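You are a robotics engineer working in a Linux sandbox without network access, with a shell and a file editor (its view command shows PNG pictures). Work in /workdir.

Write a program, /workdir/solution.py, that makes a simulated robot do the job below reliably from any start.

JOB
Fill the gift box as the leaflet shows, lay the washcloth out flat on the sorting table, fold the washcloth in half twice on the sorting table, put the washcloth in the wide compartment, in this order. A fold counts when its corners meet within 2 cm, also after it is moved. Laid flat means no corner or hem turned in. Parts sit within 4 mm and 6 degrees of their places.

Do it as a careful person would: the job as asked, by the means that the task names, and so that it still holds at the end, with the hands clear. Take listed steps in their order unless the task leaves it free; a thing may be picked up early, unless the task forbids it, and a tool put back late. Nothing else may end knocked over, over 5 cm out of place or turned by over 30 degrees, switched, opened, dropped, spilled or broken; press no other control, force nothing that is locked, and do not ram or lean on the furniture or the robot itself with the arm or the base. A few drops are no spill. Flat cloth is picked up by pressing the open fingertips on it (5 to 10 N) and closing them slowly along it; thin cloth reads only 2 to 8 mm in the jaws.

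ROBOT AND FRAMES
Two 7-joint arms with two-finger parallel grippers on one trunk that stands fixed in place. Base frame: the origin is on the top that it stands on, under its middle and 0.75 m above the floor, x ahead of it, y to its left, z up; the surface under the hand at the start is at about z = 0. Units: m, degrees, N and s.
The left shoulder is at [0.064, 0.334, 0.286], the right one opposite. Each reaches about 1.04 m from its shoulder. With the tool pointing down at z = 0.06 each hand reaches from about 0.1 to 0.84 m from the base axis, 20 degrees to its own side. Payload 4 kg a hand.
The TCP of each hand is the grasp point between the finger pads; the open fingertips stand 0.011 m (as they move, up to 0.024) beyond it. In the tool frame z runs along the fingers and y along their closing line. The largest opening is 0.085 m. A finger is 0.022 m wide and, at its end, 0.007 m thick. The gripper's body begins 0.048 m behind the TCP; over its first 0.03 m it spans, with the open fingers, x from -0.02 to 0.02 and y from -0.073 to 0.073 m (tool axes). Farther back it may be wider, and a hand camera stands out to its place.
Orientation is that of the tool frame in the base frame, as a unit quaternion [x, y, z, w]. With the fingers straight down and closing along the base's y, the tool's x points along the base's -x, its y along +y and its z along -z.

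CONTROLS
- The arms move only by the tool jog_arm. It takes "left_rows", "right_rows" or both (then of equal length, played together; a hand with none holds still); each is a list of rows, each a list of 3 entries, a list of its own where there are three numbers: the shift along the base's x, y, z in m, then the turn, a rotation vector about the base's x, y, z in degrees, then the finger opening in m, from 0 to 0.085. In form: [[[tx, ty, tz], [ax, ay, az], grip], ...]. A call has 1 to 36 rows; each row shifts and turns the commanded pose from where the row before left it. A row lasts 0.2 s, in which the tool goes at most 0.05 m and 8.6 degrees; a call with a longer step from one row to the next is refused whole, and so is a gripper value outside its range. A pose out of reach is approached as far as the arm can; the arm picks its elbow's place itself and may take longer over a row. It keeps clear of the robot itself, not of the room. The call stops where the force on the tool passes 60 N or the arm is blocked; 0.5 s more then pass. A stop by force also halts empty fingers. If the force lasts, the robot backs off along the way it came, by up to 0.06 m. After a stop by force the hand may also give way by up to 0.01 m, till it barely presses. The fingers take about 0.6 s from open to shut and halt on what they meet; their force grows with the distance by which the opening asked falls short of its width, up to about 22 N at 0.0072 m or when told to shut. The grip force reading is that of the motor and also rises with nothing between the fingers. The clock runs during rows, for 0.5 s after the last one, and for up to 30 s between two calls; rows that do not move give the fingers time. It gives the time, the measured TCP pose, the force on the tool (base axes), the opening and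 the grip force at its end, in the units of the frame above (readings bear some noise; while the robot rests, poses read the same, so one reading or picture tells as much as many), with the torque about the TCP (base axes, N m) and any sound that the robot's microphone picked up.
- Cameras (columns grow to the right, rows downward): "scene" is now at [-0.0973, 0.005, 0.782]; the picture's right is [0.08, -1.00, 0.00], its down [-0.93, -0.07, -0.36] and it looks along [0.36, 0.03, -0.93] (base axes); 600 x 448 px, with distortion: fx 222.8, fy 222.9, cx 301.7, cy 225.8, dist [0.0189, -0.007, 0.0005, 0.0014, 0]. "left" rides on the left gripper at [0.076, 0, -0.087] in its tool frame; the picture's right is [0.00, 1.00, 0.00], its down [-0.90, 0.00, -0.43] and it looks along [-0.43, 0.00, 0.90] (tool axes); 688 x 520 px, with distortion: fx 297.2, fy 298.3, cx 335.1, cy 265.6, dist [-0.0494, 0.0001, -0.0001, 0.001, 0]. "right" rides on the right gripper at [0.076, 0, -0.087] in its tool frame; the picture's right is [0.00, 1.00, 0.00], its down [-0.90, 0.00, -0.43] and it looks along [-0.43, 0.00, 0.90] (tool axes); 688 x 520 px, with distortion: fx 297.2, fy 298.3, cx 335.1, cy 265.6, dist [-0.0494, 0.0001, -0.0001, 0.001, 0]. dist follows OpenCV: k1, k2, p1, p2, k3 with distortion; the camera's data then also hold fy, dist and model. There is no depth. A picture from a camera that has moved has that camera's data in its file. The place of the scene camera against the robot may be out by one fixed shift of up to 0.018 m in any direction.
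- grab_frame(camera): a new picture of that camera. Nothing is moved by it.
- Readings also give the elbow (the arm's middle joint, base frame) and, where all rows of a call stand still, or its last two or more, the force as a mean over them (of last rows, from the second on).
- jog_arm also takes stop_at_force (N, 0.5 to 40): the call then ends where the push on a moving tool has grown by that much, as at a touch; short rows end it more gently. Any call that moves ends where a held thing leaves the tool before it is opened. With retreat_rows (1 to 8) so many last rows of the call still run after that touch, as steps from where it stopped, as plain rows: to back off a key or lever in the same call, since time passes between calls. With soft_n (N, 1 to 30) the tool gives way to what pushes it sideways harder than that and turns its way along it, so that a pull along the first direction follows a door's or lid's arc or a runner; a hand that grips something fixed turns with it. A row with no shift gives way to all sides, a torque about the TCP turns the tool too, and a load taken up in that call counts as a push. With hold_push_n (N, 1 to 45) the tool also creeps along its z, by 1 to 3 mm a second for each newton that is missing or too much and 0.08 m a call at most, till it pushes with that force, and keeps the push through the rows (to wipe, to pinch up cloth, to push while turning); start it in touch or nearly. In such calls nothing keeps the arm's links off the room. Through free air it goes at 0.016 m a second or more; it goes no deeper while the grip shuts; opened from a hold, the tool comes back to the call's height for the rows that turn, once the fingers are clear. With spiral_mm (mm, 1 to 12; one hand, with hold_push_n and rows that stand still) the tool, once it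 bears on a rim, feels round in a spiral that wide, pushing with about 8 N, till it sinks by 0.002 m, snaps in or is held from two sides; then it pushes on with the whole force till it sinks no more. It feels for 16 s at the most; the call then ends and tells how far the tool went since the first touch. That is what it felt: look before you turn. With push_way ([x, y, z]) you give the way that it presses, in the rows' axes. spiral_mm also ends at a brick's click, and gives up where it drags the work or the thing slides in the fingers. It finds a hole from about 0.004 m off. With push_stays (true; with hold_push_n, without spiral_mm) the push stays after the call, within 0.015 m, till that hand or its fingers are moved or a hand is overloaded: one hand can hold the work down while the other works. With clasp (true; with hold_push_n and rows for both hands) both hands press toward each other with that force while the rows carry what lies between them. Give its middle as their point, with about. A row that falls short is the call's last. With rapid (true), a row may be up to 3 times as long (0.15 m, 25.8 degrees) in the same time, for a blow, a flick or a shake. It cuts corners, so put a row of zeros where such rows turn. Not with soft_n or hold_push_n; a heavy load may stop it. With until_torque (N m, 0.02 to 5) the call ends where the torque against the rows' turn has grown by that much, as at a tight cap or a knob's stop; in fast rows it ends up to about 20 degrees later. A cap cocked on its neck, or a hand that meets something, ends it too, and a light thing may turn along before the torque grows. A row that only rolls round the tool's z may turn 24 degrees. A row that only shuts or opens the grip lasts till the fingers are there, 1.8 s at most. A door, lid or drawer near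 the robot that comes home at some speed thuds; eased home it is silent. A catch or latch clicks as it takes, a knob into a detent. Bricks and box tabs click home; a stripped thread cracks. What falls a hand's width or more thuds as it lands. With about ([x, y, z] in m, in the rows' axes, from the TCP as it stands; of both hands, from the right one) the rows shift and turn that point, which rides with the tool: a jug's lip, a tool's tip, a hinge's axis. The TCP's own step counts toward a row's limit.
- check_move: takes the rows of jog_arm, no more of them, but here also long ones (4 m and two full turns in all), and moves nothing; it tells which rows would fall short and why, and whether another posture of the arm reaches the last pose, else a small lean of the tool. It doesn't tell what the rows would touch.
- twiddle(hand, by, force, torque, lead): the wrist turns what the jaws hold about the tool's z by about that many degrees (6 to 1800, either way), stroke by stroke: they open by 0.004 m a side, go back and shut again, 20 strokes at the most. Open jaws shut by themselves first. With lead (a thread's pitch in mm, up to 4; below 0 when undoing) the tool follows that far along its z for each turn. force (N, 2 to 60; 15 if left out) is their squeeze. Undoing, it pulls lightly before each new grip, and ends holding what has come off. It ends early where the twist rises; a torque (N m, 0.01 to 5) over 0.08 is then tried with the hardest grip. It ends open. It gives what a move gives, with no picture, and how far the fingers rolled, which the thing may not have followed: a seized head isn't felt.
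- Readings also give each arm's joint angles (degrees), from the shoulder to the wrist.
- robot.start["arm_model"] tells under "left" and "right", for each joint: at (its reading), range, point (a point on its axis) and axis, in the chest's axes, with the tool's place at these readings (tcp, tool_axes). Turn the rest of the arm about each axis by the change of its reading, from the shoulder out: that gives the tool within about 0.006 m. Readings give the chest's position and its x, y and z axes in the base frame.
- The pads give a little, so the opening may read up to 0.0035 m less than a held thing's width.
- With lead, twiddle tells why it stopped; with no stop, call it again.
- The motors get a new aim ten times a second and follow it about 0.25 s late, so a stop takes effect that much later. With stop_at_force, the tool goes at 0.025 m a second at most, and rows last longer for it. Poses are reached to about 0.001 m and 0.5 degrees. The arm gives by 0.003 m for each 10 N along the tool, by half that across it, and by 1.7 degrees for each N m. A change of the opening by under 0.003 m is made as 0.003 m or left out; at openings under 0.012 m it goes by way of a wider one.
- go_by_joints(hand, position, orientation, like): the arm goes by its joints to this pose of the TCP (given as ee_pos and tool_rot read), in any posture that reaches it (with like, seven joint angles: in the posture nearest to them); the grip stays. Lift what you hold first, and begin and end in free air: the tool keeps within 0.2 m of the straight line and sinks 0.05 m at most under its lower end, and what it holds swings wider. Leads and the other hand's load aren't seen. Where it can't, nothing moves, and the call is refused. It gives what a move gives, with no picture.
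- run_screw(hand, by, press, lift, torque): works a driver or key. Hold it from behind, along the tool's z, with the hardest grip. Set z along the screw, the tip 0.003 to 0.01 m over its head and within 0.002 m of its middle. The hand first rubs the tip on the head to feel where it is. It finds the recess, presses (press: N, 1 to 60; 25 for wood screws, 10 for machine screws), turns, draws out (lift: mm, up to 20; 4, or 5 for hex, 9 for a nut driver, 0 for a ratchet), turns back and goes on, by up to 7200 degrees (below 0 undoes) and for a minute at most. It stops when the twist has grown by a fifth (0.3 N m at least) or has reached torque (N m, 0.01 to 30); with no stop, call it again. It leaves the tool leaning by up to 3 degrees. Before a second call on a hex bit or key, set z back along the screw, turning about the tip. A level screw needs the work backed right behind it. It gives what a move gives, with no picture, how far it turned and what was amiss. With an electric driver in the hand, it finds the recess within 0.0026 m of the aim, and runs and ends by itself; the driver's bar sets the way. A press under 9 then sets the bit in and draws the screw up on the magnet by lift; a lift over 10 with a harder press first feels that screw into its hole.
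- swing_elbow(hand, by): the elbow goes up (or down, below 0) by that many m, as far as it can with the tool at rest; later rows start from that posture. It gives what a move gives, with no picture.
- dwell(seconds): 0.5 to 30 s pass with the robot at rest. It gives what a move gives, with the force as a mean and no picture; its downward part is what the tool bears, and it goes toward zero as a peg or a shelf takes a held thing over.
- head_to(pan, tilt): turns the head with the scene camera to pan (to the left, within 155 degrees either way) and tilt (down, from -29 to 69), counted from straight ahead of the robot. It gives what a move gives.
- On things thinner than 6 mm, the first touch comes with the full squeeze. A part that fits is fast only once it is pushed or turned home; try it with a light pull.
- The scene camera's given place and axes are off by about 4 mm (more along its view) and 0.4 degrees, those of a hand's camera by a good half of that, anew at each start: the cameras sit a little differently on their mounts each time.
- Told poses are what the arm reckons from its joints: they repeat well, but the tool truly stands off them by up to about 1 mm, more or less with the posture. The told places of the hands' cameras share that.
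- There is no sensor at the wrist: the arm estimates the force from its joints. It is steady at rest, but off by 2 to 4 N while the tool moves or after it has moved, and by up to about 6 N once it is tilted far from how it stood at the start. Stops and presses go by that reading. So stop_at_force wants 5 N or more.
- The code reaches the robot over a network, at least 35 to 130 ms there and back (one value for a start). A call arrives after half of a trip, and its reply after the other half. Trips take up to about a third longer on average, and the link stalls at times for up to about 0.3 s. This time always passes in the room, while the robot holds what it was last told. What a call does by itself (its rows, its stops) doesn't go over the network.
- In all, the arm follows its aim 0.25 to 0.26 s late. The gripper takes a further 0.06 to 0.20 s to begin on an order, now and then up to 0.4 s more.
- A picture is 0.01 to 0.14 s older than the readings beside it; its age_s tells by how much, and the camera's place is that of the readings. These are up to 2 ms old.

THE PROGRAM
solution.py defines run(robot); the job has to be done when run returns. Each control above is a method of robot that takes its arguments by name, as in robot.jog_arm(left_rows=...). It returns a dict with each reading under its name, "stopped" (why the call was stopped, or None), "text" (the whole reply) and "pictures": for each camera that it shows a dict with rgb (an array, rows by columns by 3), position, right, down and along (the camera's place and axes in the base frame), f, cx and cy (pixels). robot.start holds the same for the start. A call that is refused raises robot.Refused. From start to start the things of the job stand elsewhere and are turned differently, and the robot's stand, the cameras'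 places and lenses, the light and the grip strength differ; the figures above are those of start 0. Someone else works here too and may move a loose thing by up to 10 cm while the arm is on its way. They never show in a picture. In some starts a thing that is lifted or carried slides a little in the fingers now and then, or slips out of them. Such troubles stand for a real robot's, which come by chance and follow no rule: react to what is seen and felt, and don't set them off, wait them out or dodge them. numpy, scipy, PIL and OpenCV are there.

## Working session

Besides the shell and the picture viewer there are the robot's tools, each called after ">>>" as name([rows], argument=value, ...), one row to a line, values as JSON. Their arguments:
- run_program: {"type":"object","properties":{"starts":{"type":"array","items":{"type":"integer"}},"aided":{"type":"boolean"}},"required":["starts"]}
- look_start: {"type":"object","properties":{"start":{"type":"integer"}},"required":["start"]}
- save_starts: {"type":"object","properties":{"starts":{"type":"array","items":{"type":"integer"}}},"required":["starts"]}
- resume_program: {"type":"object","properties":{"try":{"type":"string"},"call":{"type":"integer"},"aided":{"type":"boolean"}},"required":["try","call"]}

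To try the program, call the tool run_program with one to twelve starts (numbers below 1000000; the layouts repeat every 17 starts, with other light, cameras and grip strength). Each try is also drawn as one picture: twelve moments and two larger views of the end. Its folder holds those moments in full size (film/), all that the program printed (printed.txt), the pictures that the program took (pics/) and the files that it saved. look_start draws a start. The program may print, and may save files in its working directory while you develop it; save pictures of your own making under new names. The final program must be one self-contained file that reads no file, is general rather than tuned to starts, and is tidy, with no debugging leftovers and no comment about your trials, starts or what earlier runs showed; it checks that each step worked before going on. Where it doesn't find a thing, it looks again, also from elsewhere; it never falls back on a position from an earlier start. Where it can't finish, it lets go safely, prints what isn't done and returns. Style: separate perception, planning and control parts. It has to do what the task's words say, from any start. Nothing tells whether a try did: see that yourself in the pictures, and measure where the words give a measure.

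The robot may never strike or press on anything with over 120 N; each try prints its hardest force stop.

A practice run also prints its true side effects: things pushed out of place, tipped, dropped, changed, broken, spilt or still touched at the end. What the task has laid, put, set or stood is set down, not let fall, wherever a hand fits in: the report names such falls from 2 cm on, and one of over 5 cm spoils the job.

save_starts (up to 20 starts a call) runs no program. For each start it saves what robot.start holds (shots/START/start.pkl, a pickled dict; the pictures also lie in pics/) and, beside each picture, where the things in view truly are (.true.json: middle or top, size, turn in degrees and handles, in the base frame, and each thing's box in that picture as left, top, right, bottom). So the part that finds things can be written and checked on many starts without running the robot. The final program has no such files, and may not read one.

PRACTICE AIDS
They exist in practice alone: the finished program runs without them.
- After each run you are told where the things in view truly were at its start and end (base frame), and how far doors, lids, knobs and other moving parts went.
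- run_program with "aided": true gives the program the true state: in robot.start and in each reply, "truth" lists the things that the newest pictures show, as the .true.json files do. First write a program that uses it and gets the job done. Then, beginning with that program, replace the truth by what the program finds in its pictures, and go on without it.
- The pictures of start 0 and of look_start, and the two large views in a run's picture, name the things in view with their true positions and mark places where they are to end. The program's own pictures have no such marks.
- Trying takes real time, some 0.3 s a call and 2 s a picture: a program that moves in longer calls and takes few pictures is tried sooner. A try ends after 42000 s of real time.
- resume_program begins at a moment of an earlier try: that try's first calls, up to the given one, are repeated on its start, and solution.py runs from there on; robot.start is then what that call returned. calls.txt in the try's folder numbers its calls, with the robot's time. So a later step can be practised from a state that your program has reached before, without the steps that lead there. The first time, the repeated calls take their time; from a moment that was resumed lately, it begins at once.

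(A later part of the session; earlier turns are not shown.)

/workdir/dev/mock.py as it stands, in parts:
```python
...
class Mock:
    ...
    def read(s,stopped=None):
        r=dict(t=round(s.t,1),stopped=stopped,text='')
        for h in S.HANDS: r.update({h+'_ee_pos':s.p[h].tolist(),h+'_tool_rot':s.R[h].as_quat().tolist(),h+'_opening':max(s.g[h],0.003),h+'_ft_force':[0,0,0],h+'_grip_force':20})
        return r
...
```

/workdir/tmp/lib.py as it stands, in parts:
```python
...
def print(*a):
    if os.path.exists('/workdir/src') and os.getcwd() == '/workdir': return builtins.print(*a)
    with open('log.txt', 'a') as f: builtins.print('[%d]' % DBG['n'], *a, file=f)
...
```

```bash
cd /workdir && cat > tmp/unused.py <<'E'
import ast,re,collections,sys
src=open('/workdir/solution.py').read(); T=ast.parse(src)
names=collections.Counter()
for n in ast.walk(T):
    if isinstance(n,ast.Name) and isinstance(n.ctx,ast.Load): names[n.id]+=1
    if isinstance(n,ast.Attribute) and isinstance(n.ctx,ast.Load): names[n.attr]+=1
    if isinstance(n,ast.keyword) and n.arg: names['kw:'+n.arg]+=1
for n in ast.walk(T):
    if isinstance(n,(ast.FunctionDef,ast.ClassDef)) and not names[n.name] and not n.name.startswith('__'): print('unused def',n.name,n.lineno)
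    if isinstance(n,(ast.Import,ast.ImportFrom)):
        for a in n.names:
            if not names[(a.asname or a.name)]: print('unused import',a.name)
for n in T.body:
    if isinstance(n,ast.Assign):
        for t in ast.walk(n):
            if isinstance(t,ast.Name) and isinstance(t.ctx,ast.Store) and not names[t.id]: print('unused const',t.id,n.lineno)
for f in ast.walk(T):
    if isinstance(f,ast.FunctionDef):
        loads={n.id for n in ast.walk(f) if isinstance(n,ast.Name) and isinstance(n.ctx,ast.Load)}
        for n in ast.walk(f):
            if isinstance(n,ast.Name) and isinstance(n.ctx,ast.Store) and n.id not in loads and n.id!='_': print('unused local',f.name,n.id,n.lineno)
        for a in f.args.args:
            if a.arg not in loads and a.arg not in('self','cls'): print('unused arg',f.name,a.arg,f.lineno)
    if isinstance(f,ast.Attribute) and isinstance(f.ctx,ast.Store) and not names[f.attr]: print('unused attr',f.attr,f.lineno)
import builtins
defined={n.id for n in ast.walk(T) if isinstance(n,ast.Name) and isinstance(n.ctx,ast.Store)}|{n.name for n in ast.walk(T) if isinstance(n,(ast.FunctionDef,ast.ClassDef))}|{n.arg for n in ast.walk(T) if isinstance(n,ast.arg)}|set(dir(builtins))|{(a.asname or a.name) for n in ast.walk(T) if isinstance(n,(ast.Import,ast.ImportFrom)) for a in n.names}|{n.name for n in ast.walk(T) if isinstance(n,ast.ExceptHandler)}
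for n in ast.walk(T):
    if isinstance(n,ast.Name) and n.id not in defined: print('undefined',n.id,n.lineno)
for i,l in enumerate(src.split('\n'),1):
    if len(l)>110: print('long',i,len(l),l.strip()[:70])
E
python3 tmp/unused.py; sed -n '/^# Perception/,$p' solution.py | sed -n '1,270p'
```

```text
unused import linear_sum_assignment
unused def run 2638
unused arg press_down seat 2096
long 810 112 face, behind = (strip.to_base([(u, side * v, z) for u in along]) for v
long 812 115 return seen.any() and np.median((view.sample(view.brown, face) - view.
long 1227 111 asides = [start.shifted(0.06 * unit(way) + UP * rise) for rise in (0.0
long 1330 112 for wide, (_, grasp, end) in itertools.product((0.01 + 1.2 * part.widt
long 1374 119 poses = [grasp.pose(end.moved((0, 0, rise + z), turn)) for z, turn in 
long 1658 115 marks = [(cloth, 0.016, CLOTH_SIDE / 2 - 0.017, 0.03, 0.0, -35), (stri
long 2118 119 arms.go("right", *(plan_squaring(grasp, part, end) or [dip[0].raised(0
long 2137 118 stands = standing_lid([view], part.colour, goal) if part.colour else s
long 2210 112 views = [self.look_at("right", box.at(0, NARROW_MIDDLE, BOX_RIM), 0.19
long 2403 113 self.lift({hand: [pose] for hand, pose in plan_stretch(self.spread, sq
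long 2569 111 view = self.look_at("right", box.at(0, WIDE_MIDDLE), 0.25, [box.yaw + 
# Perception: cameras and colours
# ======================================================================================

class View:
    """A picture with its camera and, for a hand's camera, the opening of the fingers before it."""

    def __init__(self, picture, cast=np.ones(3), opening=WIDE_OPEN):
        self.rgb, self.cast, self.opening = np.asarray(picture["rgb"]), cast, opening
        self.position = np.array(picture["position"], float)
        axes = np.array([picture[key] for key in ("right", "down", "along")], float)
        self.axes = Rotation.from_matrix(axes).as_matrix()
        self.matrix = np.array([[picture["f"], 0, picture["cx"]],
                                [0, picture.get("fy", picture["f"]), picture["cy"]], [0, 0, 1]])
        self.dist = np.array(picture.get("dist", np.zeros(5)), float)

    def remounted(self, error):
        """This view with its camera shifted (m) and turned (rad) in its own axes."""
        view = copy.copy(self)
        view.position = self.position + error[:3] @ self.axes
        view.axes = Rotation.from_rotvec(error[3:]).as_matrix().T @ self.axes
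        return view

    def project(self, points):
        local = (np.asarray(points) - self.position) @ self.axes.T
        depth = np.maximum(local[..., 2], 1e-4)
        x, y = local[..., 0] / depth, local[..., 1] / depth
        k1, k2, p1, p2 = self.dist[:4]
        r2 = np.minimum(x * x + y * y, 4.0)
        k = 1 + k1 * r2 + k2 * r2 * r2
        x, y = (x * k + 2 * p1 * x * y + p2 * (r2 + 2 * x * x),
                y * k + p1 * (r2 + 2 * y * y) + 2 * p2 * x * y)
        pixels = np.stack([x, y], -1) * np.diag(self.matrix)[:2] + self.matrix[:2, 2]
        return np.clip(pixels, -1e4, 1e4)

    def rays(self, pixels):
        flat = cv2.undistortPoints(np.array(pixels, float).reshape(-1, 1, 2), self.matrix, self.dist)
        return np.column_stack([flat.reshape(-1, 2), np.ones(len(flat))]) @ self.axes

    def on_level(self, pixels, z):
        """Where the pixels' rays meet the level at height z."""
        rays = self.rays(pixels)
        return self.position + rays * (z - self.position[2]) / rays[:, 2:]

    @cached_property
    def log_rgb(self):
        return np.log(cv2.GaussianBlur(self.rgb.astype(np.float32), (0, 0), 0.7) + 4)

    @cached_property
    def magenta(self):
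        """Red and blue against green: little changed by shadow or by warm or cold light."""
        return self.log_rgb @ np.float32([1, -2, 1])

    @cached_property
    def past_fingers(self):
        """The part of the picture that the fingers leave free."""
        rows, columns = np.indices(self.rgb.shape[:2])
        if self.opening is None:
            return rows >= 0
        x = (columns - self.matrix[0, 2]) / self.matrix[0, 0]
        y = (rows - self.matrix[1, 2]) / self.matrix[1, 1]
        if self.opening < 0.014:
            return y < np.maximum(0.11, 0.5 * abs(x))
        return (y < 0.11) | ((abs(x) < 0.3) & (y < 0.58))

    @cached_property
    def white(self):
        """The darkest channel, as a share of what is bright in the picture."""
        darkest = cv2.GaussianBlur(self.rgb.astype(np.float32), (0, 0), 0.6).min(2)
        return darkest / np.percentile(darkest, 95)

    @cached_property
    def hsv(self):
        """Hue (degrees), saturation and value, freed of the camera's colour cast."""
        neutral = cv2.GaussianBlur(self.rgb.astype(np.float32), (0, 0), 0.7) / (255 * self.cast)
        return cv2.cvtColor(neutral.astype(np.float32), cv2.COLOR_RGB2HSV)

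    @cached_property
    def brown(self):
        """Red against green, which tells card from wood; dulled where a jar's colour shows."""
        red = cv2.GaussianBlur(self.log_rgb @ np.float32([1, -1, 0]), (0, 0), 0.7)
        red -= math.log(self.cast[0] / self.cast[1])
        gaudy = (self.hsv[..., 1] > 0.68) | (abs(wrap(self.hsv[..., 0] - 40)) > 35) | (red > 0.45)
        gaudy = cv2.morphologyEx(gaudy.astype(np.uint8), cv2.MORPH_OPEN, np.ones((5, 5)))
        return np.where(cv2.dilate(gaudy, np.ones((5, 5))), 0.12, np.clip(red, 0.08, 0.32))

    @staticmethod
    def at_pixels(image, pixels):
        """Values of `image` at pixels; 0 outside."""
        flat = np.reshape(pixels, (-1, pixels.shape[-2], 2)).astype(np.float32)
        values = cv2.remap(np.asarray(image, np.float32), flat, None, cv2.INTER_LINEAR)
        return values.reshape(pixels.shape[:-1] + image.shape[2:])

    def sample(self, image, points):
        """Values of `image`, which is as large as the picture, at points in the room."""
        return self.at_pixels(image, self.project(points))


class Grid:
    """A raster on a level of the room, for pictures seen from straight above."""

    def __init__(self, frame, u_range, v_range, cell):
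        self.frame, self.cell = frame, cell
        self.u, self.v = np.arange(*u_range, cell), np.arange(*v_range, cell)

    def points(self, z):
        u, v = np.meshgrid(self.u, self.v)
        return self.frame.to_base(np.stack([u, v, np.full_like(u, z)], -1))

    def to_base(self, cells, z=0.0):
        """Points in the room for (column, row) pairs."""
        local = np.asarray(cells, float) * self.cell + [self.u[0], self.v[0]]
        return self.frame.to_base(np.concatenate([local, np.full_like(local[..., :1], z)], -1))


# ======================================================================================
# Perception: things of known shape
# ======================================================================================

def search(view, image, marks, centre, reach, yaws, cell=0.003):
    """Frame near `centre` at which `image` best agrees with `marks`, rows of u, v, z, weight."""
    rim = math.ceil(np.linalg.norm(marks[:, :2], axis=1).max() / cell) + 1
    count = 2 * round(reach / cell) + 1
    bounds = np.array([-(count // 2 + rim), count // 2 + rim + 0.5]) * cell
    grid = Grid(Frame(at_height(centre, 0), 0), bounds, bounds, cell)
    levels = {z: view.sample(image, grid.points(z)) for z in set(marks[:, 2])}
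    best = (-np.inf, None)
    for yaw in yaws:
        offsets = (marks[:, :2] @ Frame(None, yaw).axes[:2, :2] / cell).round().astype(int) + rim
        score = sum(weight * levels[z][row:row + count, column:column + count]
                    for (column, row), (z, weight) in zip(offsets, marks[:, 2:].astype(float)))
        if score.max() > best[0]:
            row, column = np.unravel_index(score.argmax(), score.shape)
            best = score.max(), Frame(grid.to_base([column + rim, row + rim]), float(yaw))
    return best[1]


class Edges:
    """Straight borders of a thing in its own frame, cut into short pieces."""

    def __init__(self, borders, piece=0.016):
        """`borders` holds start, end and the side on which the picture's values are higher."""
        points, inward = [], []
        for start, end, side in borders:
            count = max(1, round(math.dist(start, end) / piece))
            points += list(np.linspace(start, end, count * 9).reshape(count, 9, 3))
            inward += [side] * count
        self.points, self.inward = np.array(points), np.array(inward, float)

    def marks(self, gap):
        """Marks for `search`: on the thing and beside it, `gap` from each piece."""
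        return np.concatenate([
            np.column_stack([(self.points[:, 4] + sign * gap * self.inward).round(3),
                             np.full(len(self.points), sign)]) for sign in (1, -1)])

    def sight(self, view, image, frame, reach, contrast):
        """Which pieces show within `reach` metres of their places, their pixels and normals."""
        points = frame.to_base(self.points)
        pixels = view.project(points)
        along = pixels[:, -1] - pixels[:, 0]
        normal = along[:, ::-1] * [1, -1] / (np.linalg.norm(along, axis=1)[:, None] + 1e-9)
        inward = view.project(points[:, 4] + 0.001 * self.inward @ frame.axes) - pixels[:, 4]
        normal *= np.sign((normal * inward).sum(1))[:, None]
        most = max(2.0, reach * view.matrix[0, 0] / math.dist(points.mean((0, 1)), view.position))
        steps = np.arange(-most - 1.5, most + 1.6, 0.25)
        across = pixels[:, :, None] + steps[:, None] * normal[:, None, None]
        profiles = view.at_pixels(image, across).mean(1)
        rise = profiles[:, 8:] - profiles[:, :-8]
        peak = rise[:, 2:-2].argmax(1) + 2
        left, top, right = (rise[np.arange(len(rise)), peak + k] for k in (-2, 0, 2))
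        shift = steps[peak + 4] + 0.25 * (right - left) / np.maximum(2 * top - left - right, 1e-9)
        in_view = view.at_pixels(view.past_fingers, across).min((1, 2)) > 0.99
        seen = in_view & (top > contrast) & (top >= np.maximum(left, right))
        return seen, in_view, pixels[:, 4] + shift[:, None] * normal, normal


@dataclass
class Fit:
    """A fitted frame, the error of the camera's mount, and how well the borders agree."""
    frame: Frame
    mount: np.ndarray
    agreement: float
    pieces: int


MOUNT_SPREAD = np.array([0.002, 0.002, 0.005, 0.004, 0.004, 0.004])
LEVEL_PLAY, NO_PLAY = (0.02, 0.02, 0, 5, 0, 0), (0,) * 6


def fit_edges(sights, frame, reaches, contrast, play=LEVEL_PLAY, mount_free=False):
    """Move `frame` till the borders meet those in the pictures; `sights` are (view, image, edges).

    `play` tells how far the frame may be off, in the order of Frame.moved.
    """
    spread = np.r_[play, MOUNT_SPREAD * mount_free]
    free = np.flatnonzero(spread)
    state = np.zeros(len(free))

    def unpack(state):
        values = np.zeros(len(spread))
        values[free] = state * spread[free]
        return frame.moved(values[:3], *values[3:6]), values[6:]

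    def misses(state, found):
        placed, mount = unpack(state)
        return np.concatenate([
            ((view.remounted(mount).project(placed.to_base(edges.points[seen, 4]))
              - pixels[seen]) * normal[seen]).sum(1)
            for (view, _, edges), (seen, _, pixels, normal) in zip(sights, found)])

    for reach in reaches:
        placed, mount = unpack(state)
        found = [edges.sight(view.remounted(mount), image, placed, reach, contrast)
                 for view, image, edges in sights]
        slack = 0.5 + 100 * reach
        state = least_squares(lambda state: np.r_[misses(state, found) / slack, 0.5 * state], state,
                              loss="cauchy").x
    agreeing = int((abs(misses(state, found)) < 1.2).sum())
    return Fit(*unpack(state), agreeing / max(1, sum(row[1].sum() for row in found)), agreeing)


def box_walls():
    """Middle lines of the walls' tops, short of the corners, with their normals."""
    u, v = BOX_HALF - BOX_WALL / 2
    return ([((x, 0.006 - v, BOX_RIM), (x, v - 0.006, BOX_RIM), unit(0)) for x in (-u, u)]
            + [((0.006 - u, y, BOX_RIM), (u - 0.006, y, BOX_RIM), unit(90)) for y in (-v, DIVIDER, v)])


RIM = Edges([(start - side * BOX_WALL / 2, end - side * BOX_WALL / 2, side)
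             for start, end, normal in box_walls() for side in (normal, -normal)])


def spot_box(view, centre):
    """The box anywhere around `centre`, by the thin white lines of its rim; None if not there."""
    lines = cv2.morphologyEx(view.log_rgb.min(2), cv2.MORPH_TOPHAT, np.ones((7, 7)))
    lines = cv2.GaussianBlur(np.minimum(lines, 0.25) * view.past_fingers, (0, 0), 1.5)
    marks = np.array([(*point, 1) for start, end, _ in box_walls()
                      for point in np.linspace(start, end, round(math.dist(start, end) / 0.015))])
    frame = search(view, lines, marks, centre, 0.25, range(-180, 180, 2))
    return fit_box([view], frame, mount_free=True)


def fit_box(views, frame, play=LEVEL_PLAY, mount_free=False, least=25):
    fit = fit_edges([(view, view.white, RIM) for view in views], frame,
                    (0.007, 0.003, 0.0015), 0.03, play, mount_free)
    return fit if fit.agreement > 0.5 and fit.pieces > least else None


FACE_UP = np.array([0, LEAFLET_RIDGE, LEAFLET_HEIGHT]) / math.hypot(LEAFLET_RIDGE, LEAFLET_HEIGHT)
LEAFLET_BORDER = Edges(
    [((0.006 - LEAFLET_HALF_WIDTH, 0, 0), (LEAFLET_HALF_WIDTH - 0.006, 0, 0), unit(90))]
    + [(side * LEAFLET_HALF_WIDTH * unit(0) + 0.01 * FACE_UP,
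        side * LEAFLET_HALF_WIDTH * unit(0) + 0.15 * FACE_UP, -side * unit(0)) for side in (-1, 1)])


def spot_leaflet(view, centre, reach=0.22):
    """The leaflet that faces the robot, by the foot and the sides of its white front; or None."""
    pale = cv2.GaussianBlur(view.log_rgb.min(2), (0, 0), 1.5)
    pale = np.clip(pale, *np.percentile(pale[view.past_fingers], (30, 97)))
    pale = (pale - pale.mean()) * view.past_fingers
    frame = search(view, pale, LEAFLET_BORDER.marks(0.005), centre, reach, range(-130, -9, 2), 0.004)
    fit = fit_edges([(view, view.white, LEAFLET_BORDER)], frame, (0.01, 0.004), 0.03)
    return fit if fit.agreement > 0.5 and fit.pieces > 20 else None


# ======================================================================================
# Perception: jars, strips and the leaflet's plan
# ======================================================================================

# Hue, its tolerance and the least saturation of each jar, under white light.
COLOURS = {"orange": (25, 12, 0.66), "yellow": (49, 11, 0.55), "green": (137, 30, 0.25),
```

```bash
cd /workdir && grep -v '#DBG' src/h_cloth_seen.py; grep -v '#DBG' src/k_box_plan.py
```

```text
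# ======================================================================================
# Perception: the washcloth
# ======================================================================================

PINK = 0.26
END_FROM_FOLD = 0.066
# Heights at which the rim of the folded cloth shows.
ONE_FOLD, TWO_FOLDS = 0.011, 0.02
# From the hems to the outside of either fold, where the corners meet.
PAD_SIDE = 0.131
# By so much the pad is narrower once it has been pushed against the box's wall.
PAD_SQUEEZE = 0.005


@dataclass
class Corner:
    """A convex corner of the cloth's outline."""
    point: np.ndarray
    inward: float
    angle: float
    blunt: float
    index: int

    @property
    def flaw(self):
        """0 for a crisp right angle, 1 and more for what is unlike the corner of a hem."""
        return max(abs(self.angle - 88) / 20, self.blunt / 0.006)


class Outline:
    """The cloth's rim on the table: evenly spaced points, anticlockwise."""

    SPACING = 0.002

    def __init__(self, points, seen):
        lengths = np.r_[0, np.cumsum(np.linalg.norm(np.diff(points, axis=0), axis=1))]
        along = np.arange(0, lengths[-1], self.SPACING)
        self.points = np.column_stack([np.interp(along, lengths, points[:, k]) for k in range(3)])
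        self.seen = np.interp(along, lengths, seen.astype(float)) > 0.99
        moments = cv2.moments(self.points[:, :2].astype(np.float32) * 1000)
        self.area = moments["m00"] / 1e6
        self.centre = np.array([moments["m10"], moments["m01"], 0]) / moments["m00"] / 1000

    @property
    def whole(self):
        return self.seen.mean() > 0.97

    def stretch(self, index, start, end):
        """Indices of the points from `start` to `end` metres along the rim from `index`."""
        steps = np.arange(round(start / self.SPACING), round(end / self.SPACING) + 1)
        return (index + steps) % len(self.points)

    def line(self, index, start, end):
        """Middle and direction of the rim over a stretch."""
        points = self.points[self.stretch(index, start, end)]
        way = np.linalg.svd(points - points.mean(0))[2][0]
        return points.mean(0), way * np.sign(way @ (points[-1] - points[0]))

    def along(self, corner, length):
        """The point on the rim that is `length` metres, anticlockwise, from a corner."""
        middle, way = self.line(corner.index, length - 0.025, length + 0.025)
        return middle + way * (length - (middle - corner.point) @ way)

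    @cached_property
    def corners(self):
        reach = round(0.016 / self.SPACING)
        back = self.points - np.roll(self.points, reach, 0)
        ahead = np.roll(self.points, -reach, 0) - self.points
        turn = np.degrees(np.arctan2(np.cross(back, ahead)[:, 2], (back * ahead).sum(1)))
        peaks = (turn > 35) & (turn == ndimage.maximum_filter1d(turn, 2 * reach + 1, mode="wrap"))
        found = []
        for index in np.flatnonzero(peaks):
            if not self.seen[self.stretch(index, -0.012, 0.012)].all():
                continue
            (a, into), (b, out) = self.line(index, -0.03, -0.005), self.line(index, 0.005, 0.03)
            angle = 180 - wrap(bearing(out) - bearing(into)) % 360
            if not 15 < angle < 150:
                continue
            apex = crossing(a, into, b, out)
            inward = out - into
            near = self.points[self.stretch(index, -0.012, 0.012)]
            blunt = max(0.0, ((near - apex) @ unit(bearing(inward))).min())
            point = apex + unit(bearing(inward)) * max(0.0, blunt - 0.0015)
            found.append(Corner(point, bearing(inward), angle, blunt, int(index)))
        return found

    def corner_near(self, point, within, flaw=math.inf):
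        near = [corner for corner in self.corners
                if span(corner.point, point) < within and corner.flaw < flaw]
        return min(near, key=lambda corner: span(corner.point, point), default=None)

    def rectangle(self):
        """Frame and sides of the tightest rectangle around the rim."""
        centre, sides, yaw = cv2.minAreaRect(self.points[:, :2].astype(np.float32) * 1000)
        return Frame(at_height(centre, 0) / 1000, yaw), np.array(sides) / 1000


def find_cloth(view, room, z=0.004):
    """Outline of the largest pink patch that is not among the jars, or None."""
    free = view.past_fingers & (cv2.blur(view.rgb.max(2), (3, 3)) > 0.22 * np.median(view.rgb))
    pink = (view.magenta > PINK) & (view.log_rgb[..., 0] > view.log_rgb[..., 2] - 0.05)
    mask = cv2.morphologyEx((pink & free).astype(np.uint8), cv2.MORPH_OPEN, np.ones((2, 2)))
    mask = np.roll(mask, (-1, -1), (0, 1)) | mask & pink
    open_view = cv2.erode(free.astype(np.uint8), np.ones((7, 7)), borderValue=0)
    best = None
    for contour in cv2.findContours(mask, cv2.RETR_EXTERNAL, cv2.CHAIN_APPROX_NONE)[0]:
        pixels = contour[::-1 if cv2.contourArea(contour, True) > 0 else 1, 0]
        if cv2.contourArea(contour) < 150 or (view.rays(pixels)[:, 2] > -0.2).any():
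            continue
        smooth = ndimage.gaussian_filter1d(pixels.astype(float), 1.0, axis=0, mode="wrap")
        outline = Outline(view.on_level(smooth, z), open_view[pixels[:, 1], pixels[:, 0]] > 0)
        if (outline.area > 0.0012 and not room.among_jars(outline.centre)
                and (best is None or outline.area > best.area)):
            best = outline
    return best


def flat_corners(outline):
    """The four corners, anticlockwise, if the outline is that of the whole cloth lying flat."""
    corners = sorted((corner for corner in outline.corners if corner.flaw < 1.3),
                     key=lambda corner: -span(corner.point, outline.centre))[:4]
    corners.sort(key=lambda corner: corner.index)
    if len(corners) < 4 or outline.area < 0.93 * CLOTH_SIDE ** 2:
        return None
    sides = [span(a.point, b.point) for a, b in zip(corners, corners[1:] + corners[:1])]
    return corners if min(sides) > CLOTH_SIDE - 0.018 else None


def cloth_frame(outline, near_yaw):
    """Frame and sides of the rectangle around the cloth, with its u near `near_yaw`."""
    frame, sides = outline.rectangle()
    yaw = near_yaw + wrap(frame.yaw - near_yaw, 90)
    return Frame(frame.origin, yaw), sides if abs(wrap(yaw - frame.yaw, 180)) < 45 else sides[::-1]


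def far_end(outline, near_yaw):
    """Frame of a cloth folded once, and the middle of its end that faces the box.

    Both are measured from the fold, whose corners are crisp even where the layers are not flush.
    """
    frame, sides = cloth_frame(outline, near_yaw)
    corners = [outline.corner_near(frame.to_base([*(sides * [side, 1] / 2), 0]), 0.03) for side in (-1, 1)]
    if None in corners:
        raise Failed("the folded cloth has no square corners")
    return (Frame(frame.origin, bearing(corners[1].point - corners[0].point)),
            outline.along(corners[1], -END_FROM_FOLD))


def corner_stack(outline, box):
    """Where the four corners of the pad lie in the box: away from the divider, toward the robot."""
    local = box.to_local(outline.points)[:, :2] * (1, -1)
    near = np.linalg.norm(local - local[local.sum(1).argmin()], axis=1) < 0.035
    return (local[near].min(0) + (0.009, 0.005)) * (1, -1)


def pad_border(view, frame):
    """How far along the u of `frame` the pad reaches, and how far its top layer does."""
    grid = Grid(frame, (-0.032, 0.022), (-0.01, 0.01), 0.0005)
    points = grid.points(0.0)
    beyond = view.sample(view.magenta, points) < PINK
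    light = view.sample(view.log_rgb[..., 0], points)
    shaded = np.maximum.accumulate(ndimage.maximum_filter1d(light, 11, axis=1), axis=1) - light > 0.3
    return [np.median(np.where(past.any(1), grid.u[past.argmax(1)], grid.u[-1]))
            for past in (beyond, beyond | shaded)]


def corner_gap(views, pad, sides, boxed):
    """How far the pad's four corners lie apart, by views from above them and above each fold's end.

    The u of `pad` runs from the corners to the second fold, its v to the first. Layers that
    meet in a fold share the cloth's side, so the folds tell where the hidden corners are.
    """
    u, v = sides
    layers, top = (-reach for reach in pad_border(views[0], pad.moved((0, 0.024, 0), 180)))
    flank = -pad_border(views[0], pad.moved((0.028, 0, 0), -90))[0]
    second = u + pad_border(views[1], pad.moved((u, 0.03, 0)))[0]
    first = v + pad_border(views[2], pad.moved((0.035, v, 0), 90))[0]
    bottom = 2 * (second - PAD_SIDE) - top
    overhang = max(0.0, first - flank - PAD_SIDE + boxed * PAD_SQUEEZE)
    return math.hypot(max(top, bottom) - min(layers, bottom), 1.2 * overhang)


def free_hems(outline):
    """Pairs of crisp corners, in anticlockwise order, with a whole straight hem between them."""
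    crisp = [corner for corner in outline.corners if corner.flaw < 1]
    pairs = []
    for a, b in zip(crisp, crisp[1:] + crisp[:1]):
        length = span(a.point, b.point)
        along_rim = (b.index - a.index) % len(outline.points) * outline.SPACING
        if abs(length - CLOTH_SIDE) < 0.025 and along_rim < 1.12 * length:
            pairs.append((a, b))
    return pairs


# ======================================================================================
# Planning: the parts of the gift box
# ======================================================================================

CARRY_HEIGHT = 0.094

# Shifts along and across the hand's plane that are tried in turn where a part does not go in.
STRIP_OFFSETS = ((0, 0), (0, 0.001), (0, -0.001))
JAR_OFFSETS = ((0, 0), (0.004, 0), (-0.004, 0), (0, 0.003), (0, -0.003))


@dataclass
class Part:
    """A strip (with a length) or a jar (with a colour), and its place in the box's frame."""
    name: str
    place: tuple
    length: float = 0.0
    colour: str = ""

    @property
    def height(self):
        return JAR_HEIGHT if self.colour else STRIP_HEIGHT

    @property
    def width(self):
        return 2 * LID_RADIUS if self.colour else STRIP_THICKNESS

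    def goal(self, box):
        """The frame on its top when it is in its place."""
        u, v, turn = self.place
        return Frame(box.at(u, v, BOX_FLOOR + self.height), box.yaw + turn)


def plan_parts(rows):
    """The parts in the order of the leaflet; `rows` are the colours that it shows."""
    inner = BOX_HALF - BOX_WALL
    u, v = (inner[0] + SLOT_OFFSET) / 2, (inner[1] + NARROW_MIDDLE) / 2 + 0.0007
    return ([Part("long strip", (0, NARROW_MIDDLE, 0), LONG_STRIP)]
            + [Part("short strip", (side * SLOT_OFFSET, NARROW_MIDDLE, 90), SHORT_STRIP)
               for side in (-1, 1)]
            + [Part(colour + " jar", (column * u, NARROW_MIDDLE + side * v, 0), colour=colour)
               for row, side in zip(rows, (1, -1)) for colour, column in zip(row, (-1, 0, 1))])


def spare_place(box):
    """The frame on the lid of a jar that waits in the wide compartment."""
    return Frame(box.at(0, WIDE_MIDDLE, BOX_FLOOR + JAR_HEIGHT), box.yaw)


@dataclass
class Grasp:
    """The right hand on a part: fingertips `along` its u and `depth` under its top, leant along u.

    The fingers come onto the part `wide` open.
    """
    along: float
    depth: float
    lean: float
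    width: float
    wide: float = WIDE_OPEN

    def pose(self, frame, opening=0.0):
        local = Pose.from_tip((self.along, 0, -self.depth), 0.0, unit(0) * self.lean, self.width)
        return wound("right", Pose.from_rotation(frame.to_base(local.p), frame.axes.T @ local.rot,
                                                 0.0, opening))

    def as_taken(self, frame, pose):
        """The grasp that a hand at `pose` has on the part at `frame`."""
        tip, way = frame.to_local(pose.opened(self.width).tip), frame.axes @ pose.rot[:, 2]
        return replace(self, along=tip[0], depth=-tip[2], lean=math.degrees(math.atan2(way[0], -way[2])))

    @property
    def loose(self):
        """The opening with which the fingers let go of the part."""
        return max(0.013, self.width + 0.005)


def grasp_room(room, grasp, frame, opening):
    """Room around the hand on its way down onto `frame`; negative where it does not reach."""
    poses = [grasp.pose(frame, opening).raised(by) for by in (0, 0.03, 0.09)]
    if not all(in_reach("right", pose) for pose in poses):
        return -1.0
    return room.clearance(*poses, inside=True)


def plan_grasp(room, part, seen, goal):
    """A grasp that fits at both ends, with the part's frames there turned to suit it."""
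    turns = range(0, 360, 15 if part.colour else 180)
    alongs = (0.0,) if part.length != SHORT_STRIP else (-0.032, -0.026, -0.02, 0.02, 0.026, 0.032)
    options = []
    for lean, along, turn in itertools.product(range(-40, 41, 4), alongs, turns):
        depth = (0.024 if part.length == LONG_STRIP else 0.016) - 0.011 * abs(math.sin(math.radians(lean)))
        grasp, end = Grasp(along, depth, lean, part.width), goal.moved((0, 0, 0), turn)
        clear = grasp_room(room, grasp, end, grasp.loose)
        if clear > 0.001:
            options.append((abs(lean) + 300 * abs(along) - 2500 * min(clear, 0.008), grasp, end))
    options.sort(key=lambda option: option[0])
    for wide, (_, grasp, end) in itertools.product((0.01 + 1.2 * part.width, 0.007 + part.width), options[:60]):
        grasp = replace(grasp, wide=max(wide, grasp.loose))
        starts = [(min(grasp_room(room, grasp, start, grasp.wide), 0.012), start)
                  for start in (replace(seen, yaw=(end if part.colour else seen).yaw + turn)
                                for turn in turns)]
        starts.sort(key=lambda pair: 1e-5 * abs(grasp.pose(pair[1]).yaw - grasp.pose(end).yaw) - pair[0])
        for clear, start in starts:
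            if clear > 0.003 and all_in_reach("right", plan_carry(grasp, part, start, end)):
                return grasp, start, end
    raise Failed(f"no room to take the {part.name}")


def plan_carry(grasp, part, start, end):
    """Poses that lift the part, turn it upright and bring it over its place."""
    top = CARRY_HEIGHT + part.height
    first, last = grasp.pose(start), grasp.pose(end)
    turn = last.yaw - first.yaw
    over = [grasp.pose(Frame(at_height((1 - share) * start.origin + share * end.origin, top),
                             start.yaw + turned * turn))
            for share, turned in ((0.0, 0.0), (0.25, 0.5), (0.5, 1.0), (1.0, 1.0))]
    return [first.raised(0.02)] + over


def plan_squaring(grasp, part, end):
    """A short strip is held near one end; a tap on the rim raises the other if that has sunk.

    The tap goes as deep as the arm and the pads give before the strip turns in them.
    """
    if part.length != SHORT_STRIP:
        return []
    on_rim = grasp.pose(end.moved((-math.copysign(0.007, grasp.along), 0, BOX_RIM - BOX_FLOOR)))
    return [on_rim.raised(z) for z in (0.016, 0.008, 0.003, 0.0, -0.0018, -0.0018, -0.0018, 0.008)]


def plan_entry(grasp, part, end):
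    """Poses that bring the part's foot under the rim, and poses that go on from there.

    A strip has hardly any room at its ends. The long one dips in askew and is turned straight
    between the walls; of a short one, one end is laid against its wall before the other follows.
    """
    rise = BOX_RIM - BOX_FLOOR
    if part.colour:
        return [grasp.pose(end).raised(rise + 0.004)], []
    if part.length == LONG_STRIP:
        poses = [grasp.pose(end.moved((0, 0, rise + z), turn)) for z, turn in ((0.004, 18), (-0.007, 18), (-0.007, 0))]
        return poses[:2], poses[2:]
    corner, pitch = np.array([-part.length / 2, 0, -part.height]), -math.degrees(0.008 / part.length)
    marks = [(0.003, 0.004, pitch), (0.003, -0.004, pitch), (-0.0008, -0.004, pitch),
             (-0.0008, -0.004, 0), (0.0, -0.0045, 0)]
    poses = [grasp.pose(end.moved(corner + [along, 0, rise + z], 0, pitch).moved(-corner))
             for along, z, pitch in marks]
    return poses[:2], poses[2:]


def plan_seats(grasp, part, end):
    """The pose in which the part stands, and others to try where it catches on the way down."""
    seats = [grasp.pose(end.moved((along, across, 0)))
             for along, across in (JAR_OFFSETS if part.colour else STRIP_OFFSETS)]
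    if part.length == SHORT_STRIP:
        seats.append(replace(grasp, lean=grasp.lean - math.copysign(3, grasp.along)).pose(end))
    return seats


def plan_shove(parts, strip, swing):
    """The middle jar that a swung strip has come near to, and how far along u it pushes it square."""
    side = math.copysign(1, strip.place[0])
    jar = max((part for part in parts if part.colour and not part.place[0]),
              key=lambda part: part.place[1] * side * swing)
    return jar, side * (SLOT_OFFSET - STRIP_THICKNESS / 2 - JAR_RADIUS + SLOT_PLAY)


def plan_rightings(room, lid):
    """Ways to stand up the jar that lies at `lid`: the grasp, the poses and the jar's new frame.

    The hand leans one way to take it and the other way to set it down. Where it cannot lean
    enough, it first lays the jar down across the arm's reach.
    """
    box, spots = room.box, [room.box.at(u, v) for u in (0.22, 0.27, 0.17) for v in (-0.05, -0.1)]
    spots = [spot for spot in spots if room.distance(spot + UP * 0.04) > 0.06]
    standing = [Frame(spot + UP * (BOARD_TOP + JAR_HEIGHT), yaw)
                for spot in spots for yaw in range(0, 360, 30)]
    lying = [Frame(spot + UP * (BOARD_TOP + JAR_RADIUS), box.yaw + turn, 90 * unit(box.yaw - 90))
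             .moved((0, 0, JAR_HEIGHT / 2)) for spot in spots for turn in (90, 270)]
    for (ends, lean), side in itertools.product(
            ((standing, 45), (standing, 55), (standing, 65), (lying, 75), (lying, 90)), (1, -1)):
        grasp = Grasp(side * 0.007, 0.04, side * lean, 2 * JAR_RADIUS, 0.06)
        start = replace(lid, yaw=bearing(lid.lean) + 90 - 90 * side)
        if grasp_room(room, grasp, start, grasp.wide) < 0.001:
            continue
        first = grasp.pose(start)
        for end in sorted(ends, key=lambda end: abs(grasp.pose(end).yaw - first.yaw)):
            last = grasp.pose(end)
            turning = [first.raised(0.11).blend(last.raised(0.11), share) for share in np.linspace(0, 1, 6)]
            if (last.rot[2, 2] < -0.3 and grasp_room(room, grasp, end, grasp.wide) > 0.001
                    and all(in_reach("right", pose) for pose in turning) and room.clearance(*turning) > 0.02):
                yield grasp, [first, *turning, last.raised(0.006), last], end


def plan_aside(pose, box, side):
    """From above a strip, a step toward the box's middle (1) or away from it (-1) to see its face."""
    across = unit(pose.yaw + 90)
    return pose.shifted(across * math.copysign(0.035, side * across @ (box.origin - pose.p)))


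def plan_hover(room, lid, yaws):
    """An open hand above a jar, which its camera then sees at a slant."""
    for yaw in yaws:
        pose = plan_pose(room, "right", lid + UP * 0.075, yaw, grips=(WIDE_OPEN,), most=10)
        if pose:
            return pose
    return plan_view(room, "right", lid, 0.18, yaws)
```

```bash
cd /workdir && grep -v '#DBG' src/k_cloth_plan.py
```

```text
# ======================================================================================
# Planning: the washcloth
# ======================================================================================

# The cloth is worked on between the camera mast and the post of the right arm.
LANE = at_height(SHOULDER["right"] * 0.45, 0)
HEM_IN_HAND = CLOTH_SIDE - 0.021
SLACK_HEM = HEM_IN_HAND - 0.04


@dataclass
class Pinch:
    """One finger pins the cloth inside its rim and the other sweeps the rim against it."""
    point: np.ndarray
    inward: float
    yaw: float
    lean: np.ndarray
    depth: float = 0.028
    opening: float = 0.038
    height: float = 0.022

    def pose(self, opening, z=0.0):
        pose = Pose.from_tip(at_height(self.point + unit(self.inward) * self.depth, z),
                             self.yaw, self.lean, opening)
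        across = pose.rot[:, 1] * np.sign(pose.rot[:, 1] @ unit(self.inward))
        return pose.shifted(-across * opening / 2)


def plan_pinch(room, hand, point, inward, suits=None, lean=0.0, swings=(0, 15, -15), **size):
    """The best pinch of the rim at `point` that is clear and that `suits` what follows."""
    options = sorted(itertools.product(swings, (0, -4, 3), (0, 5, -5, 10, -10, 15, -15)),
                     key=lambda o: abs(o[0]) / 3 + abs(o[1]) + abs(o[2]))
    for swing, more, aside in options:
        way = inward + swing
        for side in (90, -90):
            pinch = Pinch(point, way, way + side,
                          unit(way) * (lean + more) + unit(way + 90) * aside, **size)
            pinch.yaw = wound(hand, pinch.pose(0.0)).yaw
            poses = [pinch.pose(pinch.opening, 0.003), pinch.pose(0.0, 0.003)]
            if (all(in_reach(hand, pose) for pose in poses + [poses[0].raised(0.07)])
                    and room.clearance(*poses) > 0.002 and (suits is None or suits(pinch))):
                return pinch
    return None


def plan_lane(room):
    """The longest free strip of table through the lane: its far end and its bearing."""
    best = None
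    for way in range(-24, 13, 3):
        along = np.arange(0.1, 0.31, 0.005)
        free = room.distance(LANE + along[:, None] * unit(way) + UP * 0.01) > 0.055
        length = along[np.argmin(np.r_[free[:-1], False])]
        if best is None or length - 0.0005 * abs(way + 6) > best[0]:
            best = length - 0.0005 * abs(way + 6), LANE + unit(way) * length, way
    return best[1:]


def plan_way(room, hand, marks, lean=(0, 0, 0), most=40):
    """Poses through `marks`, pairs of a place for the fingertips and a yaw, leant as needed."""
    poses = []
    for tip, yaw in marks:
        pose = plan_pose(room, hand, tip, yaw, poses[-1].lean * 0.7 if poses else lean,
                         margin=0.01, most=most)
        if pose is None:
            raise Failed("no room to carry the cloth")
        poses.append(pose)
    return poses


def plan_trail(room, lane):
    """The left hand hangs the cloth over the far end of the lane and trails it to the near end."""
    far, way = lane
    marks = [(0.0, 0.385), (0.01, 0.35), (0.12, 0.25), (0.18, 0.195), (0.24, 0.14), (0.33, 0.035)]
    return plan_way(room, "left", [(far - unit(way) * along + UP * z, way + 90 - 60 * along)
                                   for along, z in marks])


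def plan_flank_pinches(room, outline, end, held):
    """Pinches for the right hand beside the trail's end, those far off the cloth's diagonal first."""
    axis, options = Frame(held, bearing(end.point - held)), []
    for along in (-0.08, -0.065, -0.05, 0.05, 0.065, 0.08):
        point, way = outline.line(end.index, along - 0.012, along + 0.012)
        options.append((abs(axis.to_local(point)[1]), point, bearing(way) + 90))
    pinches = (plan_pinch(room, "right", point, inward, lambda pinch: 60 < pinch.yaw < 240)
               for _, point, inward in sorted(options, key=lambda option: -option[0]))
    return filter(None, pinches)


def plan_drape(room, spread, right_yaw):
    """Hung between the hands, the cloth is draped so that its lowest corner lands in the open."""
    shared = [(0.05, 0.31), (0.125, 0.3), (0.125, 0.26), (0.04, 0.2), (-0.025, 0.13)]
    left = [spread.at(-0.115, v, z) for v, z in shared + [(-0.1, 0.04)]]
    right = [spread.at(0.135, v, z) for v, z in shared] + [spread.at(0.115, -0.05, 0.045)]
    return {"left": plan_way(room, "left", [(tip, spread.yaw + 90) for tip in left]),
            "right": plan_way(room, "right", [(tip, right_yaw) for tip in right])}


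def plan_nudge(room):
    """Poses that ease the leaflet back where it leaves too little table for the cloth, or None."""
    u, v, _ = room.leaflet.to_local(SHOULDER["right"])
    by = min(0.038, v + POST_RADIUS + CLOTH_SIDE + 0.052)
    if by < 0.008:
        return None
    z = 0.03
    touch = z * LEAFLET_RIDGE / LEAFLET_HEIGHT - 0.011
    return [wound("left", Pose.from_tip(room.leaflet.at(u, touch + push, z), room.leaflet.yaw + 90))
            for push in (-0.015, by)]


def plan_spread(room):
    """Where the flat cloth has most room. The frame's v points from the robot to the leaflet."""
    side = np.linspace(-1, 1, 11)
    rim = np.concatenate([np.column_stack(pair) for one in (np.ones(11), -np.ones(11))
                          for pair in ((side, one), (one, side))]) * CLOTH_SIDE / 2
    rim = np.column_stack([rim, np.full(len(rim), 0.003)])
    u, v = np.meshgrid(np.arange(-0.08, 0.081, 0.008), np.arange(-0.03, 0.031, 0.002))
    shifts = np.column_stack([u.ravel(), v.ravel(), np.zeros(u.size)])
    best = None
    for turn in range(-12, 13, 3):
        post = Frame(at_height(SHOULDER["right"], 0), room.leaflet.yaw + turn)
        centres = post.to_base(shifts + [-0.05, POST_RADIUS + CLOTH_SIDE / 2 + 0.02, 0])
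        points = centres[:, None] + rim @ post.axes
        far_corners = room.to_leaflet(points[:, [0, 10]]).min(1) - 0.008
        mast = np.linalg.norm(points[..., :2], axis=-1).min(1) - POST_RADIUS
        hand = room.to_robot(centres + [0.11, -CLOTH_SIDE / 2, 0.2] @ post.axes, 0.03)
        tight = np.minimum.reduce([room.distance(points).min(1), far_corners, hand])
        score = (np.minimum(tight, 0.02) + 0.15 * np.minimum(mast, 0.05)
                 + 0.1 * np.minimum(room.to_box(points).min(1), 0.04) - 0.0001 * abs(turn))
        if best is None or score.max() > best[0]:
            best = score.max(), Frame(centres[score.argmax()], post.yaw)
    return best[1]


SIDE = {"left": -1, "right": 1}


def square_yaw(hand, pinch, hem, spread):
    """Yaw at which the hem that leaves a pinch toward `hem` runs untwisted to the other hand."""
    wanted = spread.yaw + 90 + 90 * SIDE[hand]
    pad_end = pinch.inward + math.copysign(90, wrap(hem - pinch.inward))
    return pinch.yaw + wrap(wanted - hem) + wrap(hem - pad_end)


def plan_hem_pinch(room, hand, corner, far_end, spread, either_way=True):
    """A pinch of `corner` that lets the hem toward `far_end` be laid; with its square yaw."""
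    hem = bearing(far_end - corner.point)
    wanted = (0, 180) if hand == "left" and either_way else (180,)

    def suits(pinch):
        return any(abs(square_yaw(hand, pinch, hem, spread) - spread.yaw - turn) < 1
                   for turn in wanted)

    pinch = plan_pinch(room, hand, corner.point, corner.inward, suits)
    return pinch and (pinch, square_yaw(hand, pinch, hem, spread))


def plan_set_down(room, hand, tip, square, turn, lean):
    """Pose that sets a held corner down, turned from the `square` yaw by as much of `turn` as fits."""
    for most in (15, 40):
        for share in (1.0, 0.6, 1.4, 1.8, 0.2):
            pose = plan_pose(room, hand, tip, square + turn * share, lean, (0.0, 0.018), 0.003, most)
            if pose is not None:
                return pose
    raise Failed("no room to set the cloth down")


def plan_stretch(spread, squares, width):
    """Poses in which the hands hold one hem `width` long, with the cloth hanging free."""
    return {hand: Pose.from_tip(spread.at(SIDE[hand] * width / 2 + 0.015, 0.05, 0.29),
                                squares[hand] - 20 * SIDE[hand], unit(spread.yaw - 90) * 5)
            for hand in HANDS}


def plan_lay(room, spread, squares, width):
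    """Paths on which both hands hang the cloth by one hem and lay it down on `spread`."""
    hanging = CLOTH_SIDE - 0.02
    marks = [(0.09, 0.04), (0.0, 0.03), (0.0, 0.012), (0.045, -0.03), (0.09, -0.073),
             (0.135, -0.118), (0.18, -0.163), (0.215, -0.2)]
    paths = {}
    for hand, side in SIDE.items():
        def tip(along, z):
            return spread.at(side * width / 2, along - CLOTH_SIDE / 2, z)
        end = plan_set_down(room, hand, tip(hanging + 0.003, 0.008), squares[hand], -45 * side,
                            np.zeros(3))
        yaws = np.interp([along for along, _ in marks], (0.1, hanging),
                         (squares[hand] - 20 * side, end.yaw))
        paths[hand] = plan_way(room, hand, [(tip(along, hanging + above), yaw)
                                            for (along, above), yaw in zip(marks, yaws)]) + [end]
    return paths


def plan_far_pinches(room, outline, near_yaw):
    """Frame of the flat cloth and, for each hand, a far corner's pinch and square yaw; or None."""
    cloth, half = cloth_frame(outline, near_yaw)[0], CLOTH_SIDE / 2
    far = {hand: outline.corner_near(cloth.at(side * half, half), 0.04) for hand, side in SIDE.items()}
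    if None in far.values():
        return None
    plans = {hand: plan_hem_pinch(room, hand, far[hand], far[OTHER[hand]].point, cloth, False)
             for hand in HANDS}
    return (cloth, plans) if all(plans.values()) else None


def plan_shift(room, outline, spread):
    """Poses, one to a row, that slide the flat cloth till its far hem is well within `spread`."""
    cloth = cloth_frame(outline, spread.yaw)[0]
    shift = spread.at(0, CLOTH_SIDE / 2 - 0.008) - cloth.at(0, CLOTH_SIDE / 2)
    end = plan_pose(room, "left", spread.at(0, -0.055), spread.yaw + 270, grips=(0.08,))
    if end is None:
        raise Failed("no room to slide the cloth")
    return [end.opened(0.08).shifted(-shift * share) for share in np.linspace(1, 0, 6)]


def plan_draw_back(room, cloth, strip, squares):
    """Paths that lift the far hem, draw the cloth onto `strip` and bring the hem half way back."""
    hem, turn = strip.to_local(cloth.at(0, CLOTH_SIDE / 2))[1], strip.yaw - cloth.yaw
    marks = [(cloth, 0.016, CLOTH_SIDE / 2 - 0.017, 0.03, 0.0, -35), (strip, 0.012, hem - 0.012, 0.055, turn, -25),
             (strip, 0.008, 0.172, 0.14, turn, 5), (strip, 0.008, 0.11, 0.125, turn, 20)]
    return {hand: plan_way(room, hand, [
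        (frame.at(side * (HEM_IN_HAND - slack) / 2, v, z), squares[hand] + turned + side * twist)
        for frame, slack, v, z, turned, twist in marks]) for hand, side in SIDE.items()}


@dataclass
class Landing:
    """Where a held rim is to be set down: the pinch to undo there, and the way it comes from."""
    pinch: Pinch
    z: float
    back: float

    def beside(self, room, hand, marks):
        tip = self.pinch.pose(0.0, self.z).tip
        return plan_way(room, hand, [(tip + unit(self.back) * along + UP * above, self.pinch.yaw)
                                     for along, above in marks], most=25)

    def approach(self, room, hand):
        return self.beside(room, hand, ((0.05, 0.065), (0.012, 0.03), (0.004, 0.015)))

    def release(self, room, hand):
        """Down, open and away; the inner finger stays put meanwhile, so that it drags nothing."""
        openings = (0.0, 0.012, 0.022, 0.03, 0.03)
        clear = plan_pose(room, hand, self.pinch.pose(0.0, self.z).tip, self.pinch.yaw,
                          grips=(0.0, openings[-1]), margin=0.004, most=25)
        if clear is None:
            raise Failed("no room to set the fold down")
        poses = [replace(self.pinch, lean=clear.lean).pose(opening, self.z) for opening in openings]
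        away = self.beside(room, hand, ((0.03, 0.08),))[0].opened(openings[-1])
        return poses + [poses[-1].raised(0.02), away]


def first_fold_landings(lower, strip):
    """Both far corners go onto the near ones in `lower`, a little toward the second fold's end.

    The layer that ends up inside the second fold takes a shorter way round than the outer one.
    A cloth that has swung off `strip` is held deeper by one hand, which shifts its corners.
    """
    hem = Frame(at_height((lower["left"] + lower["right"]) / 2, 0),
                bearing(lower["right"] - lower["left"]))
    swing = np.clip(strip.to_local(hem.origin)[0], -0.03, 0.03)
    ahead, skew = 0.011 + 0.2 * swing, 0.25 * swing - 0.004
    return {hand: Landing(Pinch(hem.at(side * (CLOTH_SIDE / 2 + 0.004) - ahead, 0.001 - skew * side),
                                hem.yaw + 90 + 45 * side, hem.yaw + 180 + 45 * side, np.zeros(3)),
                          0.02, hem.yaw + 75) for hand, side in SIDE.items()}


def second_fold_landing(point, yaw):
    return Landing(Pinch(at_height(point, 0), yaw, yaw + 90, np.zeros(3), 0.037), 0.026, yaw)


def end_pinch(point, yaw, lean=10):
    """The pinch that takes both layers at the end of a cloth folded once along `yaw`."""
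    return Pinch(point, yaw + 180, yaw + 90, unit(yaw + 180) * lean, 0.034, 0.045)


def plan_second_fold(room, point, yaw):
    """The pinch at the end near the box, and the poses that draw the cloth on and turn it back;
    None if the box is in the hand's way."""
    for lean in (10, 7):
        pinch = end_pinch(point, yaw, lean)
        if room.clearance(pinch.pose(pinch.opening, 0.003)) > 0.002:
            marks = [(at_height(point + unit(yaw) * along, z), pinch.yaw)
                     for along, z in ((-0.031, 0.05), (0.009, 0.135), (-0.046, 0.125))]
            return pinch, plan_way(room, "left", marks, pinch.lean)
    return None


def plan_slide(room, strip, point):
    """Poses, one to a row, that slide the cloth away from the box till its end at `point` is free."""
    for length in np.arange(0.015, 0.061, 0.005):
        if plan_second_fold(room, point - unit(strip.yaw) * (length - 0.006), strip.yaw):
            start = plan_pose(room, "left", strip.at(length - 0.075, 0), strip.yaw + 180, grips=(0.06,))
            if start:
                return [start.opened(0.06).shifted(-unit(strip.yaw) * along)
                        for along in np.linspace(0, length, 6)]
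    raise Failed("no room to take the end of the cloth")


def plan_strip(room, spread):
    """Where the cloth should lie after its first fold, so that the hand gets at both its ends."""
    best, half = None, CLOTH_SIDE / 2
    rim = [(u, v, 0.01) for u in np.linspace(-half, half, 7) for v in (0, 0.04, 0.09, half + 0.005)]
    for u, v in itertools.product(np.arange(-0.06, 0.031, 0.004), np.arange(-0.04, 0.011, 0.005)):
        strip = Frame(spread.at(u, v), spread.yaw)
        pinch = end_pinch(strip.at(half + 0.003, half / 2), strip.yaw, 7)
        set_down = [Pose.from_tip(strip.at(along - half, aside, z), strip.yaw + 135, grip=0.03)
                    for along, aside, z in ((0.005, 0.02, 0.02), (0.018, 0.07, 0.085))]
        rooms = [room.distance(strip.to_base(rim)).min() - 0.004,
                 room.clearance(pinch.pose(pinch.opening, 0.003)) + 0.022, room.clearance(*set_down)]
        score = min(*rooms, 0.025) + 0.2 * np.minimum(rooms, 0.04).sum() - 0.02 * abs(u)
        if best is None or score > best[0]:
            best = score, strip, rooms
    return best[1]


# The fingertips' way into the box, as u in the box's frame and height. It is so low that all four
# corners catch on the rim: one that went in ahead of the others would curl under.
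OVER_THE_RIM = ((-0.135, 0.145), (-0.09, 0.142), (-0.06, 0.136), (-0.045, 0.12), (-0.01, 0.09),
                (0.013, 0.05), (0.024, 0.027), (0.034, 0.022))


def plan_stow(room, pad, sides):
    """The pinch that takes all four layers at the first fold, toward which the u of `pad` points,
    and the poses that lift the pad, draw it taut over the box's rim and let go of it."""
    box, turn = room.box, wrap(room.box.yaw - pad.yaw)

    def way(pinch, aside):
        start, lean, v = pinch.pose(0.0).tip, unit(box.yaw) * -12, WIDE_MIDDLE + aside - 0.005
        marks = [(start + UP * z, pinch.yaw, pinch.lean) for z in (0.05, 0.11, 0.17)]
        marks += [(box.at(u, v, z), pinch.yaw + turn, lean) for u, z in OVER_THE_RIM]
        poses = [plan_pose(room, "right", *mark, margin=-1) for mark in marks]
        return poses if all(poses) else None

    for aside in (0.025, 0.035, 0.01):
        pinch = plan_pinch(room, "right", pad.at(sides[0] / 2, aside), pad.yaw + 180,
                           lambda pinch: way(pinch, aside), 12, (0,), depth=0.039, opening=0.053, height=0.05)
        if pinch:
            poses = way(pinch, aside)
            end = poses[-1]
            undo = Pinch(end.tip + unit(box.yaw) * pinch.depth, box.yaw + 180, end.yaw, end.lean, pinch.depth)
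            release = [undo.pose(opening, end.tip[2] + 0.1 * opening) for opening in (0.02, 0.028, 0.028)]
            return pinch, poses, release + [release[-1].raised(0.03), release[-1].raised(0.09)]
    raise Failed("the folded cloth is out of reach")


def plan_tuck(room, stack):
    """Poses that press on the pad and slide its corners, now at `stack`, into the box's corner,
    and poses that then pat them down."""
    def at(corner, inset, z, grip):
        tip = box.at(corner[0] + inset[0], corner[1] - inset[1], BOX_FLOOR + z)
        return wound("right", Pose.from_tip(tip, box.yaw + 180, lean, grip))

    box, home = room.box, (BOX_HALF - BOX_WALL + 0.001) * (-1, 1)
    for size in range(0, 13, 2):
        lean = unit(box.yaw + 180) * size
        if in_reach("right", at(home, (0.028, 0.05), 0.011, 0.03)):
            break
    slide = [(stack, 0.06), (stack, 0.013), (home, 0.013), (home, 0.045)]
    return ([at(corner, (0.047, 0.05), z, 0.03) for corner, z in slide],
            [at(home, (0.028, 0.026), z, 0.0) for z in (0.055, 0.011, 0.03, 0.09)])


def plan_fetch(room, point, spread):
    """Poses that gather up the cloth at `point` in the wide compartment and carry it to the table."""
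    box = room.box
    u, v, _ = np.clip(box.to_local(point), (-0.025, WIDE_MIDDLE - 0.04, 0), (0.025, WIDE_MIDDLE + 0.04, 0))
    pinch = Pinch(box.at(u + 0.03, v), box.yaw + 180, box.yaw + 90, np.zeros(3), 0.06, 0.06, 0.06)
    marks = [box.at(u, v, 0.32), spread.at(0.03, 0.03, 0.32), spread.at(0.0, 0.03, 0.05)]
    return pinch, plan_way(room, "right", [(tip, box.yaw + 135) for tip in marks])
```

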